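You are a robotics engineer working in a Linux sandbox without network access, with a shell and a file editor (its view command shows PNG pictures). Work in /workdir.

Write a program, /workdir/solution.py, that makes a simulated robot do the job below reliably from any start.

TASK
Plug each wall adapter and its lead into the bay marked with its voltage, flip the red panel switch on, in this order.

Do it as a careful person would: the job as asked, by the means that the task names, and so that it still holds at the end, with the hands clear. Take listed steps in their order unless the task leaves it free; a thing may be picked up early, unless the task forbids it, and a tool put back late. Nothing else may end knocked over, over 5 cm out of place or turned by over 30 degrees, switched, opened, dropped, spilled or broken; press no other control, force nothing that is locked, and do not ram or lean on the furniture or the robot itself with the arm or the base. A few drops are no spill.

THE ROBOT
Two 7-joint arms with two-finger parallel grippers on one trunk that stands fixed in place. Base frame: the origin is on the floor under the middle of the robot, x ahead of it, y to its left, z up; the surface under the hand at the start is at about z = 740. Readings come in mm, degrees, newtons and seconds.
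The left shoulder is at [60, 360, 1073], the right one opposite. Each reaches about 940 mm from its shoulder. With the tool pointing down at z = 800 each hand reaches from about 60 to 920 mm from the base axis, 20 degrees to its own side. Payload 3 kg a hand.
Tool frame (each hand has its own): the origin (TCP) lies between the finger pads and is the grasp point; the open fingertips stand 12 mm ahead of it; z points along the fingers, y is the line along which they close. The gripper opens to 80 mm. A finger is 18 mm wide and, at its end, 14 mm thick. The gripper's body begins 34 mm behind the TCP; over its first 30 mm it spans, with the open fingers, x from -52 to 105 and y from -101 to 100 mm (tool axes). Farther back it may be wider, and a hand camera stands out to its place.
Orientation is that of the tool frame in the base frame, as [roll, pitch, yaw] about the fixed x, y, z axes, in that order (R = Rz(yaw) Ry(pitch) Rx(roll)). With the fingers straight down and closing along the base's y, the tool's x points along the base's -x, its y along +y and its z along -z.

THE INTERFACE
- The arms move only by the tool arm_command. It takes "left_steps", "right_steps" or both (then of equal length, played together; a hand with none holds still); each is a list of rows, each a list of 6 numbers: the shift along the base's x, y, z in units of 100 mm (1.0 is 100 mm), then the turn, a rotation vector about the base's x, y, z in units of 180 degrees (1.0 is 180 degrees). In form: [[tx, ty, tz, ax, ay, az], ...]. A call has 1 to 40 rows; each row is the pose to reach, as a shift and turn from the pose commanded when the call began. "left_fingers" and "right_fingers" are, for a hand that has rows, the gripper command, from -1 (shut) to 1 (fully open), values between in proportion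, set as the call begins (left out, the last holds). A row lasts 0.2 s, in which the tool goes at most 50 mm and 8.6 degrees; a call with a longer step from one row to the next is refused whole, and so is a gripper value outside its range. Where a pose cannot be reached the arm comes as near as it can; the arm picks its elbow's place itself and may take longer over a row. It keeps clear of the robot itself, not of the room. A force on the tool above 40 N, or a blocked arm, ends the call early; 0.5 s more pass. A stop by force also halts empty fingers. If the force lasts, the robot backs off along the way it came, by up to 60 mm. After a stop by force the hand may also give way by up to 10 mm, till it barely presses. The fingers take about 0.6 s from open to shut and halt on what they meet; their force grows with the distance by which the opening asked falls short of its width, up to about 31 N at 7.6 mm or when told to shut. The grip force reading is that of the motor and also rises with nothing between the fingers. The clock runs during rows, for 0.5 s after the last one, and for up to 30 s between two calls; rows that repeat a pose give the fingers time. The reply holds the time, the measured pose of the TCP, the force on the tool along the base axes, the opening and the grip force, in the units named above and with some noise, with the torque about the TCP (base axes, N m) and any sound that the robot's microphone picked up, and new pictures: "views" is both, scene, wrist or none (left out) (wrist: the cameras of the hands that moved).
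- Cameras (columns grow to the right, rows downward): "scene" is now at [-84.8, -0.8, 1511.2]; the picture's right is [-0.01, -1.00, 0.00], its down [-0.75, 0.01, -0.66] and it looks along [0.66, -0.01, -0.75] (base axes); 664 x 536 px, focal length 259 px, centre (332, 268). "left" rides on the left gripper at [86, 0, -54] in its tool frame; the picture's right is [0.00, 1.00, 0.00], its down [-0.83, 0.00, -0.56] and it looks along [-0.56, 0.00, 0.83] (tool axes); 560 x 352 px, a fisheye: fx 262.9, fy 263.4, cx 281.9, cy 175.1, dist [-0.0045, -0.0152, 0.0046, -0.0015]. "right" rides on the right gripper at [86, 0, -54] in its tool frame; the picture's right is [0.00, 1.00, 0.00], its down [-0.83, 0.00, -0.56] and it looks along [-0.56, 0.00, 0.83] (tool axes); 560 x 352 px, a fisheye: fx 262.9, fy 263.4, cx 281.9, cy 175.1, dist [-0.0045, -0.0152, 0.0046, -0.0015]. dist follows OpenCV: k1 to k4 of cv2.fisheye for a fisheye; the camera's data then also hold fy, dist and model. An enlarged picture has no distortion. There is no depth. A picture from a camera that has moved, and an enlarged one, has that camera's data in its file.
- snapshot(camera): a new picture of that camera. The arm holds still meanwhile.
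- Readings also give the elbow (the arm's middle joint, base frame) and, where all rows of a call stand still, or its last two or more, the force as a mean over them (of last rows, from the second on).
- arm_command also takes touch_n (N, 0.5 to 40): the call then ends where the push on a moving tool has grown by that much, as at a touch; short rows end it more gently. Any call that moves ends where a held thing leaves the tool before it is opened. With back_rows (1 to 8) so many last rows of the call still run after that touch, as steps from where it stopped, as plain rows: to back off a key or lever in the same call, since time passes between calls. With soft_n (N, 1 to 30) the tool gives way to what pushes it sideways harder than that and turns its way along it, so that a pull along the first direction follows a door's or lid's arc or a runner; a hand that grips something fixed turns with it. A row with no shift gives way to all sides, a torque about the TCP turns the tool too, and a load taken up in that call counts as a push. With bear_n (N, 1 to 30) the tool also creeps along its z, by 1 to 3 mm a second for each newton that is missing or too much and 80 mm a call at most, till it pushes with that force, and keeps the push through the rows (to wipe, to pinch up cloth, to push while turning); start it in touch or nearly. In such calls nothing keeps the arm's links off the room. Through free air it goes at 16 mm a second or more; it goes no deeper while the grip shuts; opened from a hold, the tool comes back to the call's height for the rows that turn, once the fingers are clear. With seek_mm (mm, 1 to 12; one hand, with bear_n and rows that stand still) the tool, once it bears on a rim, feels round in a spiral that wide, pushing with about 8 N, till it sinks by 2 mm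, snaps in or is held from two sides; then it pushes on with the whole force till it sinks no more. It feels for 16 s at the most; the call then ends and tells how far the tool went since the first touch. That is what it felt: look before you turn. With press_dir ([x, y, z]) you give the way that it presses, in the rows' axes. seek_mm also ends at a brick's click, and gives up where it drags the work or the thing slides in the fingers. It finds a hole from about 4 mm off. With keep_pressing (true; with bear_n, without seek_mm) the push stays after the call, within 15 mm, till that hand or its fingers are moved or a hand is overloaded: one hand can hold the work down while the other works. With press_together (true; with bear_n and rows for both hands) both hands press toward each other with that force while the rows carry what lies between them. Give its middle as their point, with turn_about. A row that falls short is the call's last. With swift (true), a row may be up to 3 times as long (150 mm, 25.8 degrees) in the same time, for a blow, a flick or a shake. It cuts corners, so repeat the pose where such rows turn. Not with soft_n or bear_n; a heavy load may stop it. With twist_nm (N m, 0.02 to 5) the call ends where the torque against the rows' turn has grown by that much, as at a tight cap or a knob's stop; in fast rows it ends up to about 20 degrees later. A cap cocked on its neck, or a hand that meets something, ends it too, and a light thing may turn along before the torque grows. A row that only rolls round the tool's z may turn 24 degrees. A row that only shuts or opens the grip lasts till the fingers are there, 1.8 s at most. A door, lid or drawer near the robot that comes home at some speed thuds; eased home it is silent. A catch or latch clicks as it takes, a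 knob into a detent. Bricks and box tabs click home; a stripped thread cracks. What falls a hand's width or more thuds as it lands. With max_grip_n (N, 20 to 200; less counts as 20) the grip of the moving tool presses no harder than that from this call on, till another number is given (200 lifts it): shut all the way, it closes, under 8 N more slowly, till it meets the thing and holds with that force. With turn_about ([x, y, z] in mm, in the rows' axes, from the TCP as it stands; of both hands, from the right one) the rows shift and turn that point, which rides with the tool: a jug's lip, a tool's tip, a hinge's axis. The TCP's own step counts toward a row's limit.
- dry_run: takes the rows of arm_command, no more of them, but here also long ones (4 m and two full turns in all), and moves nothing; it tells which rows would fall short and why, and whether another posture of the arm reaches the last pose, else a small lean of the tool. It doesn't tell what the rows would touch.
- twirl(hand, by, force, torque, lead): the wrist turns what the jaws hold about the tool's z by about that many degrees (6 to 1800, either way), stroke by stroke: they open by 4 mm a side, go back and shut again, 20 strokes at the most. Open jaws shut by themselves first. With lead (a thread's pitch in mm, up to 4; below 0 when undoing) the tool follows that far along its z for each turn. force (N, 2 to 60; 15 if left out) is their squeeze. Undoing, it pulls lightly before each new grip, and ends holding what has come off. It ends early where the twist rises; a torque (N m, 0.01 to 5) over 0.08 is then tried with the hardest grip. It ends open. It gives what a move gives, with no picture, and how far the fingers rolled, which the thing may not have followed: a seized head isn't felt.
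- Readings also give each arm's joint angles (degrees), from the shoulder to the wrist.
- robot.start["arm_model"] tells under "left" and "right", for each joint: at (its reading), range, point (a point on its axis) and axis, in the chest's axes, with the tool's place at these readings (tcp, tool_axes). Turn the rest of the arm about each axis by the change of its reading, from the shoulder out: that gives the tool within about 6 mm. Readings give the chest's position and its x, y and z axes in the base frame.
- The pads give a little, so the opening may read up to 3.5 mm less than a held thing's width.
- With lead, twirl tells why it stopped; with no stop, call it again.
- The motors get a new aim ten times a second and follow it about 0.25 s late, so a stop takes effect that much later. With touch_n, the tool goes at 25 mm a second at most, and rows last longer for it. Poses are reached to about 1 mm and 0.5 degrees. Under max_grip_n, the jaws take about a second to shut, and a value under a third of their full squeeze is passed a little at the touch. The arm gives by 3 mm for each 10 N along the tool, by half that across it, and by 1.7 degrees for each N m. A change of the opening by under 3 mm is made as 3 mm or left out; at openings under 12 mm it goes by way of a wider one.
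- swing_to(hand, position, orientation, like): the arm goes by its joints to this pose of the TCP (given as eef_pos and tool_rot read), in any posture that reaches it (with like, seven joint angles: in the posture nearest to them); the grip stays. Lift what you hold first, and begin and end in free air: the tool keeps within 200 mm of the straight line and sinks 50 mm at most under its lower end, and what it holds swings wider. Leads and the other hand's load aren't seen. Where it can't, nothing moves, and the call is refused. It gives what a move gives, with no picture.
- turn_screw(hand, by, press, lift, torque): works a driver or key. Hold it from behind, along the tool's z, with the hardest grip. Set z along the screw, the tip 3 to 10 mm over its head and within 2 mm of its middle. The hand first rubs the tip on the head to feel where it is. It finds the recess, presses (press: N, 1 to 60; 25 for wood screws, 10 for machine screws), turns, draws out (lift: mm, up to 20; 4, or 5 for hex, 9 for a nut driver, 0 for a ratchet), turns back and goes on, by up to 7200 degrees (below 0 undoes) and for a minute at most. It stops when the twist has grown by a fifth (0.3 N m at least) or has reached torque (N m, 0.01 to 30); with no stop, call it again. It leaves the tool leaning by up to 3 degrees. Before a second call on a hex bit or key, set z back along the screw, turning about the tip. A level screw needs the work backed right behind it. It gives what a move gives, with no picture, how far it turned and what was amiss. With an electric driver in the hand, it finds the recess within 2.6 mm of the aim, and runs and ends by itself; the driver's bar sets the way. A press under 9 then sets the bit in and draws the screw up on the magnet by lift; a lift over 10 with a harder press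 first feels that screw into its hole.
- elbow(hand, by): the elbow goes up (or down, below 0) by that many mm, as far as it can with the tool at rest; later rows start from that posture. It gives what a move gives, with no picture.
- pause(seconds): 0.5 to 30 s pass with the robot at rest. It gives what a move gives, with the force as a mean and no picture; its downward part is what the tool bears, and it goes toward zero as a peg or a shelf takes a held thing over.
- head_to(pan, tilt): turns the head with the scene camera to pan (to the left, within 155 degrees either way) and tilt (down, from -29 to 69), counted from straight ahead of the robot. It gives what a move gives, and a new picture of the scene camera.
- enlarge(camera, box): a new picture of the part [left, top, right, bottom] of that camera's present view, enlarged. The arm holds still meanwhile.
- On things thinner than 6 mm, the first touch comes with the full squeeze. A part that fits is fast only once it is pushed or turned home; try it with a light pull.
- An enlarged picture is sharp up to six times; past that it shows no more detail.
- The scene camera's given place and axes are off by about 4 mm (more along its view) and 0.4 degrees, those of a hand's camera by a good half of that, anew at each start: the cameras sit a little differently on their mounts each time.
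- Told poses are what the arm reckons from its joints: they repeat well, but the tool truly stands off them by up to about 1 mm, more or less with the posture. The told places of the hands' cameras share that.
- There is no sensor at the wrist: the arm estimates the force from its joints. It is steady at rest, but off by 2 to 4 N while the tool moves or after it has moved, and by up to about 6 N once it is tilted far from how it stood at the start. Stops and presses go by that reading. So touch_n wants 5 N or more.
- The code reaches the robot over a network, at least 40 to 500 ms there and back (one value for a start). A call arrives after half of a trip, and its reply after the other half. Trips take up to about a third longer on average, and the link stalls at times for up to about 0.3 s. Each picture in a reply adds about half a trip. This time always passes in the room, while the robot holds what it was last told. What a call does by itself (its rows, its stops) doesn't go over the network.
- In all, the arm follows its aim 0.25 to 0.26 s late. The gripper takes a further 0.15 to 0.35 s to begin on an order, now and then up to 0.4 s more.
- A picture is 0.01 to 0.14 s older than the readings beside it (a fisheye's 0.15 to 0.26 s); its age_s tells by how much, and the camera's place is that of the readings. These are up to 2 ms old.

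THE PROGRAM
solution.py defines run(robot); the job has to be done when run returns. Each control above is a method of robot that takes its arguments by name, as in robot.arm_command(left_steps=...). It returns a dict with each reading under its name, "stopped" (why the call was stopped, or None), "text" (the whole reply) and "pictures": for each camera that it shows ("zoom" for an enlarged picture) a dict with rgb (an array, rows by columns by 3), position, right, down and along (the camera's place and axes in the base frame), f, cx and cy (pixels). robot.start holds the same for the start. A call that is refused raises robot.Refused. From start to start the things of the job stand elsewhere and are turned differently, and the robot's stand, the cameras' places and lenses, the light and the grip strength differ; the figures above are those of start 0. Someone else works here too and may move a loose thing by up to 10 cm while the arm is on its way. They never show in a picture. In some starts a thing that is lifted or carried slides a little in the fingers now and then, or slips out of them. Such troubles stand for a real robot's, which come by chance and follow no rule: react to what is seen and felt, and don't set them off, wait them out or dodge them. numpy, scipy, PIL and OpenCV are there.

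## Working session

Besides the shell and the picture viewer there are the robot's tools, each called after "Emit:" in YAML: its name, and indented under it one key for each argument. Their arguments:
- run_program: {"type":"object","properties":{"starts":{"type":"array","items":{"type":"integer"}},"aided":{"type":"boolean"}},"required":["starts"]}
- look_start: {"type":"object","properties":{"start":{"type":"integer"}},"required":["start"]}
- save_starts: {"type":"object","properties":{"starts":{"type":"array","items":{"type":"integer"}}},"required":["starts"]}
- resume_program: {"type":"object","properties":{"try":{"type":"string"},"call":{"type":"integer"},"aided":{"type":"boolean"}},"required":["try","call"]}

Start 0 reads:
time_s: 0.0
left_eef_pos: [580.9, 274.7, 1052.6]
left_tool_rot: [180.0, 0.0, -180.0]
left_ft_force: [0.0, 0.0, 0.0]
left_moment: [0.0, 0.0, 0.0]
left_width: 80.0
left_grip_force: 0.1
left_joint angles: [6.7, -2.3, 2.5, 124.1, 0.1, 58.1, 9.2]
left_elbow: [129.1, 348.0, 1392.0]
right_eef_pos: [638.6, -215.5, 1049.1]
right_tool_rot: [-180.0, 0.0, 180.0]
right_ft_force: [0.0, 0.0, 0.0]
right_moment: [0.0, 0.0, 0.0]
right_width: 80.0
right_grip_force: 0.0
right_joint angles: [9.7, 9.4, 4.5, 109.8, -0.8, 60.8, 14.6]
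right_elbow: [190.1, -330.9, 1371.2]
chest position: [-0.1, -0.2, 1072.9]
chest axes: [[1.0, -0.0002, 0.0], [0.0002, 1.0, 0.0], [0.0, 0.0, 1.0]]
head pan, tilt: [-0.6, 48.5]
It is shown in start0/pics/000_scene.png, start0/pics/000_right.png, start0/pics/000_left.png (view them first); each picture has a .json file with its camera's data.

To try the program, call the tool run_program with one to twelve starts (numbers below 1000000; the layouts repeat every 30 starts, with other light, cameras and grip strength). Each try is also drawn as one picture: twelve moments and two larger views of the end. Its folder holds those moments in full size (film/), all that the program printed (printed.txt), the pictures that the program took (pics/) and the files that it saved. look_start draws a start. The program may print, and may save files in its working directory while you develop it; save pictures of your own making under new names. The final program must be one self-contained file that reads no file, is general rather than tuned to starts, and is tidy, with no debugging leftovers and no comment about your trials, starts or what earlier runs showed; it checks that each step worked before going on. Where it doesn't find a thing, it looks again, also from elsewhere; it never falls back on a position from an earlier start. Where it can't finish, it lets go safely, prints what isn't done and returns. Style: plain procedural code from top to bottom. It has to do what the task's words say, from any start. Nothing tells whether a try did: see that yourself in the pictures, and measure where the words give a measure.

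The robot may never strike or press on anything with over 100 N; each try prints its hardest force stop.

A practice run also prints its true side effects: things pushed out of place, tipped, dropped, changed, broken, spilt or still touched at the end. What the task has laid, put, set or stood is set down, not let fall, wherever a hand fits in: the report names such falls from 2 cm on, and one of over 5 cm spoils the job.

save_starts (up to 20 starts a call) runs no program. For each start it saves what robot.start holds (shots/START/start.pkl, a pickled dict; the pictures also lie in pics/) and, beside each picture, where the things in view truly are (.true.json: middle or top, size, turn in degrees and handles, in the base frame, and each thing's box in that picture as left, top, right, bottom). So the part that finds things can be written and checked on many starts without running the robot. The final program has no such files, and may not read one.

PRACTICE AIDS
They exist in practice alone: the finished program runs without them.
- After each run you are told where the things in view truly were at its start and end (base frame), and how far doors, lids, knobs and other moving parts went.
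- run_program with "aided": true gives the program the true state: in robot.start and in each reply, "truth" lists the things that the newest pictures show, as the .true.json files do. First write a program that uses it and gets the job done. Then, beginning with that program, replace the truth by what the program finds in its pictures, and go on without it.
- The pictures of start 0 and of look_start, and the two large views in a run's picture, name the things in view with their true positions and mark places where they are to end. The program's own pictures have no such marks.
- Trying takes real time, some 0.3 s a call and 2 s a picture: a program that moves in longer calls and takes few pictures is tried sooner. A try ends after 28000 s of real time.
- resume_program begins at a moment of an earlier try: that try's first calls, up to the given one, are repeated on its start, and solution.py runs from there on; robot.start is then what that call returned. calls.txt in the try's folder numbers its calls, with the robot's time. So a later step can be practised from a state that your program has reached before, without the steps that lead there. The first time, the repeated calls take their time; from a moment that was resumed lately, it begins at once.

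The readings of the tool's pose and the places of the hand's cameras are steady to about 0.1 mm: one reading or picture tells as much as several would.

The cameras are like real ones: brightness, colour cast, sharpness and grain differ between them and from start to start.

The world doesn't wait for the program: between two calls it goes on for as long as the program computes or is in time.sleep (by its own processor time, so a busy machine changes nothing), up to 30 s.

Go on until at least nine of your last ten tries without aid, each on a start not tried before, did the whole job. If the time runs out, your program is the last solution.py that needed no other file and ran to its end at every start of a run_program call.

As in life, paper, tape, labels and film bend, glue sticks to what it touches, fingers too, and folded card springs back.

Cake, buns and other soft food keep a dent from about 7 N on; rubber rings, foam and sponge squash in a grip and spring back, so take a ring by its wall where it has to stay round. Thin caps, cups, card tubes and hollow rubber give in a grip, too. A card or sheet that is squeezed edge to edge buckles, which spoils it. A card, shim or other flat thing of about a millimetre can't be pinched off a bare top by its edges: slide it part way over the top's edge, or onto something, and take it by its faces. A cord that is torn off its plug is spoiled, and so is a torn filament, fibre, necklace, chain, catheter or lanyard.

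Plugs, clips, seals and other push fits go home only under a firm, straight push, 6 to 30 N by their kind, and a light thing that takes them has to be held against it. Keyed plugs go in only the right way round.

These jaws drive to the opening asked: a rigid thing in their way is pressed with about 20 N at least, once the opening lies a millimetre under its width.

```bash
cd /workdir; ls -laR . | head -50; cat start0/pics/*.json; nproc; python3 -c "import cv2, scipy, numpy; print(cv2.__version__, scipy.__version__, numpy.__version__)"
```

```text
.:
total 16
drwxr-xr-x  4 agent agent 4096 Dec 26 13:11 .
drwxr-xr-x 22 root  root  4096 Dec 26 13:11 ..
drwxr-xr-x  2 agent agent 4096 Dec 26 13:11 pics
drwxr-xr-x  3 agent agent 4096 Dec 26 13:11 start0

./pics:
total 8
drwxr-xr-x 2 agent agent 4096 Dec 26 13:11 .
drwxr-xr-x 4 agent agent 4096 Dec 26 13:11 ..

./start0:
total 12
drwxr-xr-x 3 agent agent 4096 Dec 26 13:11 .
drwxr-xr-x 4 agent agent 4096 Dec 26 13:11 ..
drwxr-xr-x 2 agent agent 4096 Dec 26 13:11 pics

./start0/pics:
total 1096
drwxr-xr-x 2 agent agent   4096 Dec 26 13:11 .
drwxr-xr-x 3 agent agent   4096 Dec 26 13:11 ..
-rw-r--r-- 1 agent agent    273 Jan  1  1970 000_left.json
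-rw-r--r-- 1 agent agent 301351 Jan  1  1970 000_left.png
-rw-r--r-- 1 agent agent    274 Jan  1  1970 000_right.json
-rw-r--r-- 1 agent agent 279750 Jan  1  1970 000_right.png
-rw-r--r-- 1 agent agent    194 Jan  1  1970 000_scene.json
-rw-r--r-- 1 agent agent 514244 Jan  1  1970 000_scene.png
{"position": [494.9, 274.6, 1106.6], "right": [0.0007, 1.0, -0.0006], "down": [0.8276, -0.0003, 0.5614], "along": [0.5614, -0.0009, -0.8276], "f": 262.9, "cx": 281.9, "cy": 175.1, "fy": 263.4, "dist": [-0.0045, -0.0152, 0.0046, -0.0015], "model": "fisheye", "age_s": 0.221}{"position": [553.0, -215.6, 1103.2], "right": [0.0012, 1.0, -0.0001], "down": [0.8281, -0.0008, 0.5607], "along": [0.5607, -0.0007, -0.8281], "f": 262.9, "cx": 281.9, "cy": 175.1, "fy": 263.4, "dist": [-0.0045, -0.0152, 0.0046, -0.0015], "model": "fisheye", "age_s": 0.177}{"position": [-84.8, -0.8, 1511.2], "right": [-0.01, -0.9999, 0.0], "down": [-0.7494, 0.0075, -0.6621], "along": [0.6621, -0.0066, -0.7494], "f": 258.9, "cx": 332.0, "cy": 268.0, "age_s": 0.042}2
4.12.0 1.16.1 2.3.5
```

View /workdir/start0/pics/000_scene.png

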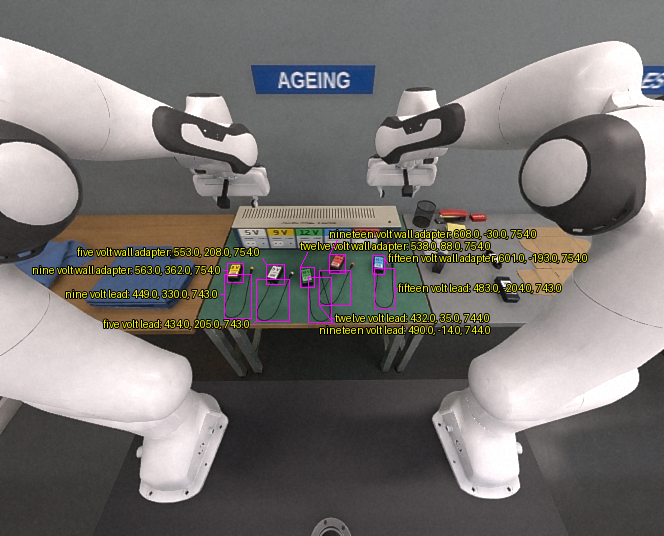

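View /workdir/start0/pics/000_right.png

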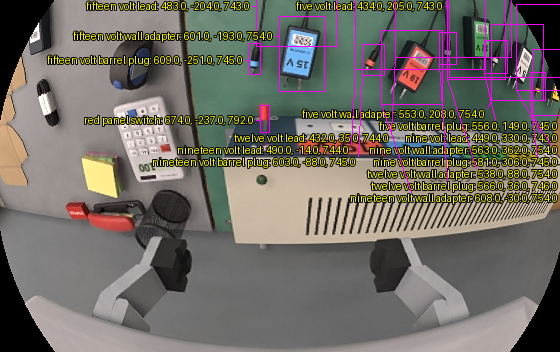

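View /workdir/start0/pics/000_left.png

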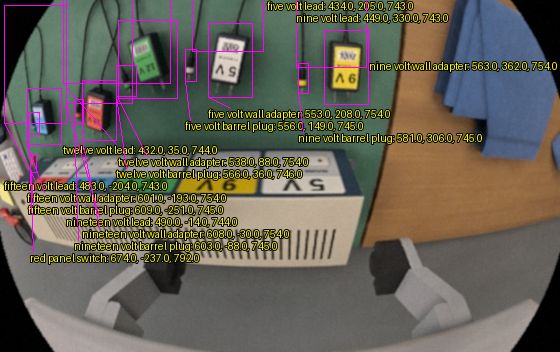

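Emit:
save_starts:
  starts: [0,1,2,3,4,5,6,7,8,9,10,11,12,13,14,15,16,17,18,19]

```text
shots/0: start.pkl, pics/000_scene.true.json, pics/000_right.true.json, pics/000_left.true.json
shots/1: start.pkl, pics/000_scene.true.json, pics/000_right.true.json, pics/000_left.true.json
shots/2: start.pkl, pics/000_scene.true.json, pics/000_right.true.json, pics/000_left.true.json
shots/3: start.pkl, pics/000_scene.true.json, pics/000_right.true.json, pics/000_left.true.json
shots/4: start.pkl, pics/000_scene.true.json, pics/000_right.true.json, pics/000_left.true.json
shots/5: start.pkl, pics/000_scene.true.json, pics/000_right.true.json, pics/000_left.true.json
shots/6: start.pkl, pics/000_scene.true.json, pics/000_right.true.json, pics/000_left.true.json
shots/7: start.pkl, pics/000_scene.true.json, pics/000_right.true.json, pics/000_left.true.json
shots/8: start.pkl, pics/000_scene.true.json, pics/000_right.true.json, pics/000_left.true.json
shots/9: start.pkl, pics/000_scene.true.json, pics/000_right.true.json, pics/000_left.true.json
shots/10: start.pkl, pics/000_scene.true.json, pics/000_right.true.json, pics/000_left.true.json
shots/11: start.pkl, pics/000_scene.true.json, pics/000_right.true.json, pics/000_left.true.json
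shots/12: start.pkl, pics/000_scene.true.json, pics/000_right.true.json, pics/000_left.true.json
shots/13: start.pkl, pics/000_scene.true.json, pics/000_right.true.json, pics/000_left.true.json
shots/14: start.pkl, pics/000_scene.true.json, pics/000_right.true.json, pics/000_left.true.json
shots/15: start.pkl, pics/000_scene.true.json, pics/000_right.true.json, pics/000_left.true.json
shots/16: start.pkl, pics/000_scene.true.json, pics/000_right.true.json, pics/000_left.true.json
shots/17: start.pkl, pics/000_scene.true.json, pics/000_right.true.json, pics/000_left.true.json
shots/18: start.pkl, pics/000_scene.true.json, pics/000_right.true.json, pics/000_left.true.json
shots/19: start.pkl, pics/000_scene.true.json, pics/000_right.true.json, pics/000_left.true.json
```

```bash
cd /workdir; ls -R shots/0; python3 -c "
import json
for c in ['scene','right']:
    d=json.load(open(f'shots/0/pics/000_{c}.true.json'))
    print(c, json.dumps(d, indent=None)[:8000])
"
python3 -c "
import pickle
d=pickle.load(open('shots/0/start.pkl','rb'))
for k,v in d.items():
    if k=='pictures':
        for c,p in v.items(): print(c,{a:(b if a!='rgb' else b.shape) for a,b in p.items()})
    else: print(k,':',v)
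"
```

```text
shots/0:
pics
start.pkl

shots/0/pics:
000_left.json
000_left.png
000_left.true.json
000_right.json
000_right.png
000_right.true.json
000_scene.json
000_scene.png
000_scene.true.json
scene {"time_s": 0.0, "things": [{"name": "five volt lead", "centre": [434.0, 205.0, 743.0], "corners": [[504.0, 220.0, 754.0], [372.0, 246.0, 742.0], [364.0, 203.0, 742.0], [535.0, 154.0, 745.0]], "top_z": 754.0, "box": [256, 279, 289, 321]}, {"name": "five volt wall adapter", "centre": [553.0, 208.0, 754.0], "size": [42.0, 28.0, 99.0], "yaw": -104.0, "tilt": 90, "foot_top_z": [740.0, 768.0], "box": [266, 264, 284, 284]}, {"name": "five volt barrel plug", "centre": [556.0, 149.0, 745.0], "size": [11.0, 11.0, 45.0], "yaw": -104.0, "tilt": 90, "foot_top_z": [740.0, 751.0]}, {"name": "nine volt lead", "centre": [449.0, 330.0, 743.0], "corners": [[559.0, 306.0, 745.0], [513.0, 362.0, 754.0], [379.0, 355.0, 742.0], [379.0, 314.0, 742.0]], "top_z": 754.0, "box": [224, 274, 251, 318]}, {"name": "nine volt wall adapter", "centre": [563.0, 362.0, 754.0], "size": [42.0, 28.0, 99.0], "yaw": -90.0, "tilt": 90, "foot_top_z": [740.0, 768.0], "box": [227, 263, 243, 282]}, {"name": "nine volt barrel plug", "centre": [581.0, 306.0, 745.0], "size": [11.0, 11.0, 45.0], "yaw": -90.0, "tilt": 90, "foot_top_z": [740.0, 751.0]}, {"name": "twelve volt lead", "centre": [432.0, 35.0, 744.0], "corners": [[545.0, 32.0, 746.0], [489.0, 79.0, 754.0], [359.0, 46.0, 742.0], [366.0, 6.0, 742.0]], "top_z": 754.0, "box": [308, 277, 331, 322]}, {"name": "twelve volt wall adapter", "centre": [538.0, 88.0, 754.0], "size": [42.0, 28.0, 99.0], "yaw": -79.0, "tilt": 90, "foot_top_z": [740.0, 768.0], "box": [300, 267, 314, 287]}, {"name": "twelve volt barrel plug", "centre": [566.0, 36.0, 746.0], "size": [11.0, 11.0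, 45.0], "yaw": -79.0, "tilt": 89, "foot_top_z": [740.0, 752.0]}, {"name": "fifteen volt lead", "centre": [483.0, -204.0, 743.0], "corners": [[552.0, -184.0, 754.0], [418.0, -168.0, 742.0], [411.0, -208.0, 742.0], [587.0, -247.0, 745.0]], "top_z": 754.0, "box": [374, 268, 394, 308]}, {"name": "fifteen volt wall adapter", "centre": [601.0, -193.0, 754.0], "size": [42.0, 28.0, 99.0], "yaw": -100.0, "tilt": 90, "foot_top_z": [740.0, 768.0], "box": [372, 255, 384, 274]}, {"name": "fifteen volt barrel plug", "centre": [609.0, -251.0, 745.0], "size": [11.0, 11.0, 45.0], "yaw": -100.0, "tilt": 90, "foot_top_z": [740.0, 751.0]}, {"name": "nineteen volt lead", "centre": [490.0, -14.0, 744.0], "corners": [[562.0, -11.0, 754.0], [435.0, 35.0, 743.0], [420.0, -2.0, 745.0], [582.0, -80.0, 745.0]], "top_z": 754.0, "box": [319, 270, 350, 305]}, {"name": "nineteen volt wall adapter", "centre": [608.0, -30.0, 754.0], "size": [42.0, 28.0, 99.0], "yaw": -113.0, "tilt": 90, "foot_top_z": [740.0, 768.0], "box": [329, 254, 345, 273]}, {"name": "nineteen volt barrel plug", "centre": [603.0, -88.0, 745.0], "size": [11.0, 11.0, 45.0], "yaw": -113.0, "tilt": 90, "foot_top_z": [739.0, 752.0]}, {"name": "red panel switch", "centre": [674.0, -237.0, 792.0], "handles": [[670.0, -237.0, 791.0]], "moves": "turns", "axis": [0.0, 1.0, 0.0], "pivot": [695.0, -237.0, 802.0], "now": -25.0, "shut_open": [-25.0, 25.0]}]}
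right {"time_s": 0.0, "things": [{"name": "five volt lead", "centre": [434.0, 205.0, 743.0], "corners": [[504.0, 220.0, 754.0], [372.0, 246.0, 742.0], [364.0, 203.0, 742.0], [535.0, 154.0, 745.0]], "top_z": 754.0, "box": [449, -68, 561, 77]}, {"name": "five volt wall adapter", "centre": [553.0, 208.0, 754.0], "size": [42.0, 28.0, 99.0], "yaw": -104.0, "tilt": 90, "foot_top_z": [740.0, 768.0], "box": [491, 24, 543, 100]}, {"name": "five volt barrel plug", "centre": [556.0, 149.0, 745.0], "size": [11.0, 11.0, 45.0], "yaw": -104.0, "tilt": 90, "foot_top_z": [740.0, 751.0], "box": [484, 40, 507, 73]}, {"name": "nine volt lead", "centre": [449.0, 330.0, 743.0], "corners": [[559.0, 306.0, 745.0], [513.0, 362.0, 754.0], [379.0, 355.0, 742.0], [379.0, 314.0, 742.0]], "top_z": 754.0, "box": [516, 4, 564, 90]}, {"name": "nine volt wall adapter", "centre": [563.0, 362.0, 754.0], "size": [42.0, 28.0, 99.0], "yaw": -90.0, "tilt": 90, "foot_top_z": [740.0, 768.0], "box": [532, 49, 568, 115]}, {"name": "nine volt barrel plug", "centre": [581.0, 306.0, 745.0], "size": [11.0, 11.0, 45.0], "yaw": -90.0, "tilt": 90, "foot_top_z": [740.0, 751.0], "box": [530, 72, 545, 100]}, {"name": "twelve volt lead", "centre": [432.0, 35.0, 744.0], "corners": [[545.0, 32.0, 746.0], [489.0, 79.0, 754.0], [359.0, 46.0, 742.0], [366.0, 6.0, 742.0]], "top_z": 754.0, "box": [395, -92, 511, 57]}, {"name": "twelve volt wall adapter", "centre": [538.0, 88.0, 754.0], "size": [42.0, 28.0, 99.0], "yaw": -79.0, "tilt": 90, "foot_top_z": [740.0, 768.0], "box": [447, -2, 505, 79]}, {"name": "twelve volt barrel plug", "centre": [566.0, 36.0, 746.0], "size": [11.0, 11.0, 45.0], "yaw": -79.0, "tilt": 89, "foot_top_z": [740.0, 752.0], "box": [439, 32, 456, 64]}, {"name": "fifteen volt lead", "centre": [483.0, -204.0, 743.0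], "corners": [[552.0, -184.0, 754.0], [418.0, -168.0, 742.0], [411.0, -208.0, 742.0], [587.0, -247.0, 745.0]], "top_z": 754.0, "box": [256, -79, 337, 46]}, {"name": "fifteen volt wall adapter", "centre": [601.0, -193.0, 754.0], "size": [42.0, 28.0, 99.0], "yaw": -100.0, "tilt": 90, "foot_top_z": [740.0, 768.0], "box": [279, 16, 324, 91]}, {"name": "fifteen volt barrel plug", "centre": [609.0, -251.0, 745.0], "size": [11.0, 11.0, 45.0], "yaw": -100.0, "tilt": 90, "foot_top_z": [740.0, 751.0], "box": [249, 43, 260, 74]}, {"name": "nineteen volt lead", "centre": [490.0, -14.0, 744.0], "corners": [[562.0, -11.0, 754.0], [435.0, 35.0, 743.0], [420.0, -2.0, 745.0], [582.0, -80.0, 745.0]], "top_z": 754.0, "box": [355, -67, 485, 69]}, {"name": "nineteen volt wall adapter", "centre": [608.0, -30.0, 754.0], "size": [42.0, 28.0, 99.0], "yaw": -113.0, "tilt": 90, "foot_top_z": [740.0, 768.0], "box": [381, 30, 442, 104]}, {"name": "nineteen volt barrel plug", "centre": [603.0, -88.0, 745.0], "size": [11.0, 11.0, 45.0], "yaw": -113.0, "tilt": 90, "foot_top_z": [739.0, 752.0], "box": [362, 44, 384, 75]}, {"name": "red panel switch", "centre": [674.0, -237.0, 792.0], "handles": [[670.0, -237.0, 791.0]], "moves": "turns", "axis": [0.0, 1.0, 0.0], "pivot": [695.0, -237.0, 802.0], "now": -25.0, "shut_open": [-25.0, 25.0], "box": [260, 105, 269, 132]}]}
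stopped : None
text : time_s: 0.0
left_eef_pos: [580.9, 274.7, 1052.6]
left_tool_rot: [180.0, 0.0, -180.0]
left_ft_force: [0.0, 0.0, 0.0]
left_moment: [0.0, 0.0, 0.0]
left_width: 80.0
left_grip_force: 0.1
left_joint angles: [6.7, -2.3, 2.5, 124.1, 0.1, 58.1, 9.2]
left_elbow: [129.1, 348.0, 1392.0]
right_eef_pos: [638.6, -215.5, 1049.1]
right_tool_rot: [-180.0, 0.0, 180.0]
right_ft_force: [0.0, 0.0, 0.0]
right_moment: [0.0, 0.0, 0.0]
right_width: 80.0
right_grip_force: 0.0
right_joint angles: [9.7, 9.4, 4.5, 109.8, -0.8, 60.8, 14.6]
right_elbow: [190.1, -330.9, 1371.2]
chest position: [-0.1, -0.2, 1072.9]
chest axes: [[1.0, -0.0002, 0.0], [0.0002, 1.0, 0.0], [0.0, 0.0, 1.0]]
head pan, tilt: [-0.6, 48.5]
time_s : 0.0
left_eef_pos : [580.9, 274.7, 1052.6]
left_tool_rot : [180.0, 0.0, -180.0]
left_ft_force : [0.0, 0.0, 0.0]
left_moment : [0.0, 0.0, 0.0]
left_width : 80.0
left_grip_force : 0.1
left_joint angles : [6.7, -2.3, 2.5, 124.1, 0.1, 58.1, 9.2]
left_elbow : [129.1, 348.0, 1392.0]
right_eef_pos : [638.6, -215.5, 1049.1]
right_tool_rot : [-180.0, 0.0, 180.0]
right_ft_force : [0.0, 0.0, 0.0]
right_moment : [0.0, 0.0, 0.0]
right_width : 80.0
right_grip_force : 0.0
right_joint angles : [9.7, 9.4, 4.5, 109.8, -0.8, 60.8, 14.6]
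right_elbow : [190.1, -330.9, 1371.2]
chest position : [-0.1, -0.2, 1072.9]
chest axes : [[1.0, -0.0002, 0.0], [0.0002, 1.0, 0.0], [0.0, 0.0, 1.0]]
head pan, tilt : [-0.6, 48.5]
scene {'position': array([-8.4800e+01, -8.0000e-01,  1.5112e+03]), 'right': array([-0.01  , -0.9999,  0.    ]), 'down': array([-0.7494,  0.0075, -0.6621]), 'along': array([ 0.6621, -0.0066, -0.7494]), 'f': 258.9, 'cx': 332.0, 'cy': 268.0, 'age_s': 0.042, 'rgb': (536, 664, 3)}
right {'position': array([ 553. , -215.6, 1103.2]), 'right': array([ 1.2e-03,  1.0e+00, -1.0e-04]), 'down': array([ 8.281e-01, -8.000e-04,  5.607e-01]), 'along': array([ 5.607e-01, -7.000e-04, -8.281e-01]), 'f': 262.9, 'cx': 281.9, 'cy': 175.1, 'fy': 263.4, 'dist': array([-0.0045, -0.0152,  0.0046, -0.0015]), 'model': 'fisheye', 'age_s': 0.177, 'rgb': (352, 560, 3)}
left {'position': array([ 494.9,  274.6, 1106.6]), 'right': array([ 7.e-04,  1.e+00, -6.e-04]), 'down': array([ 8.276e-01, -3.000e-04,  5.614e-01]), 'along': array([ 0.5614, -0.0009, -0.8276]), 'f': 262.9, 'cx': 281.9, 'cy': 175.1, 'fy': 263.4, 'dist': array([-0.0045, -0.0152,  0.0046, -0.0015]), 'model': 'fisheye', 'age_s': 0.221, 'rgb': (352, 560, 3)}
arm_model : {'left': {'at': [6.73, -2.29, 2.51, 124.14, 0.11, 58.1, 9.17], 'range': [[-164.0, 164.0], [-99.0, 99.0], [-164.0, 164.0], [6.0, 174.0], [-164.0, 164.0], [-33.0, 179.0], [-209.0, 119.0]], 'point': [[60.0, 360.0, 0.0], [60.0, 360.0, 0.0], [47.5, 361.5, 315.7], [128.8, 348.2, 319.0], [493.8, 289.1, 186.5], [493.8, 289.1, 186.5], [580.7, 275.0, 79.5]], 'axis': [[0.0, 0.0, -1.0], [0.1173, 0.9931, 0.0], [0.0397, -0.0047, -0.9992], [0.1606, 0.987, 0.0017], [-0.8385, 0.1355, 0.5278], [0.1596, 0.9872, 0.0002], [-0.0008, 0.0, 1.0]], 'slides': [False, False, False, False, False, False, False], 'tcp': [580.8, 275.0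, -20.5], 'tool_axes': [[-1.0, 0.0002, -0.0008], [0.0002, 1.0, 0.0], [0.0008, 0.0, -1.0]]}, 'right': {'at': [9.71, 9.44, 4.53, 109.78, -0.84, 60.81, 14.62], 'range': [[-164.0, 164.0], [-99.0, 99.0], [-164.0, 164.0], [6.0, 174.0], [-164.0, 164.0], [-33.0, 179.0], [-209.0, 119.0]], 'point': [[60.0, -360.0, 0.0], [60.0, -360.0, 0.0], [111.1, -351.3, 311.7], [190.0, -331.1, 298.2], [553.6, -237.7, 183.0], [553.6, -237.7, 183.0], [638.8, -215.5, 76.0]], 'axis': [[0.0, 0.0, 1.0], [-0.1687, 0.9857, 0.0], [0.1617, 0.0277, 0.9865], [-0.2451, 0.9694, 0.013], [0.8448, 0.2201, -0.4877], [-0.252, 0.9677, 0.0002], [-0.0001, 0.0002, -1.0]], 'slides': [False, False, False, False, False, False, False], 'tcp': [638.8, -215.5, -24.0], 'tool_axes': [[-1.0, 0.0005, 0.0001], [0.0005, 1.0, 0.0002], [-0.0001, 0.0002, -1.0]]}}
```

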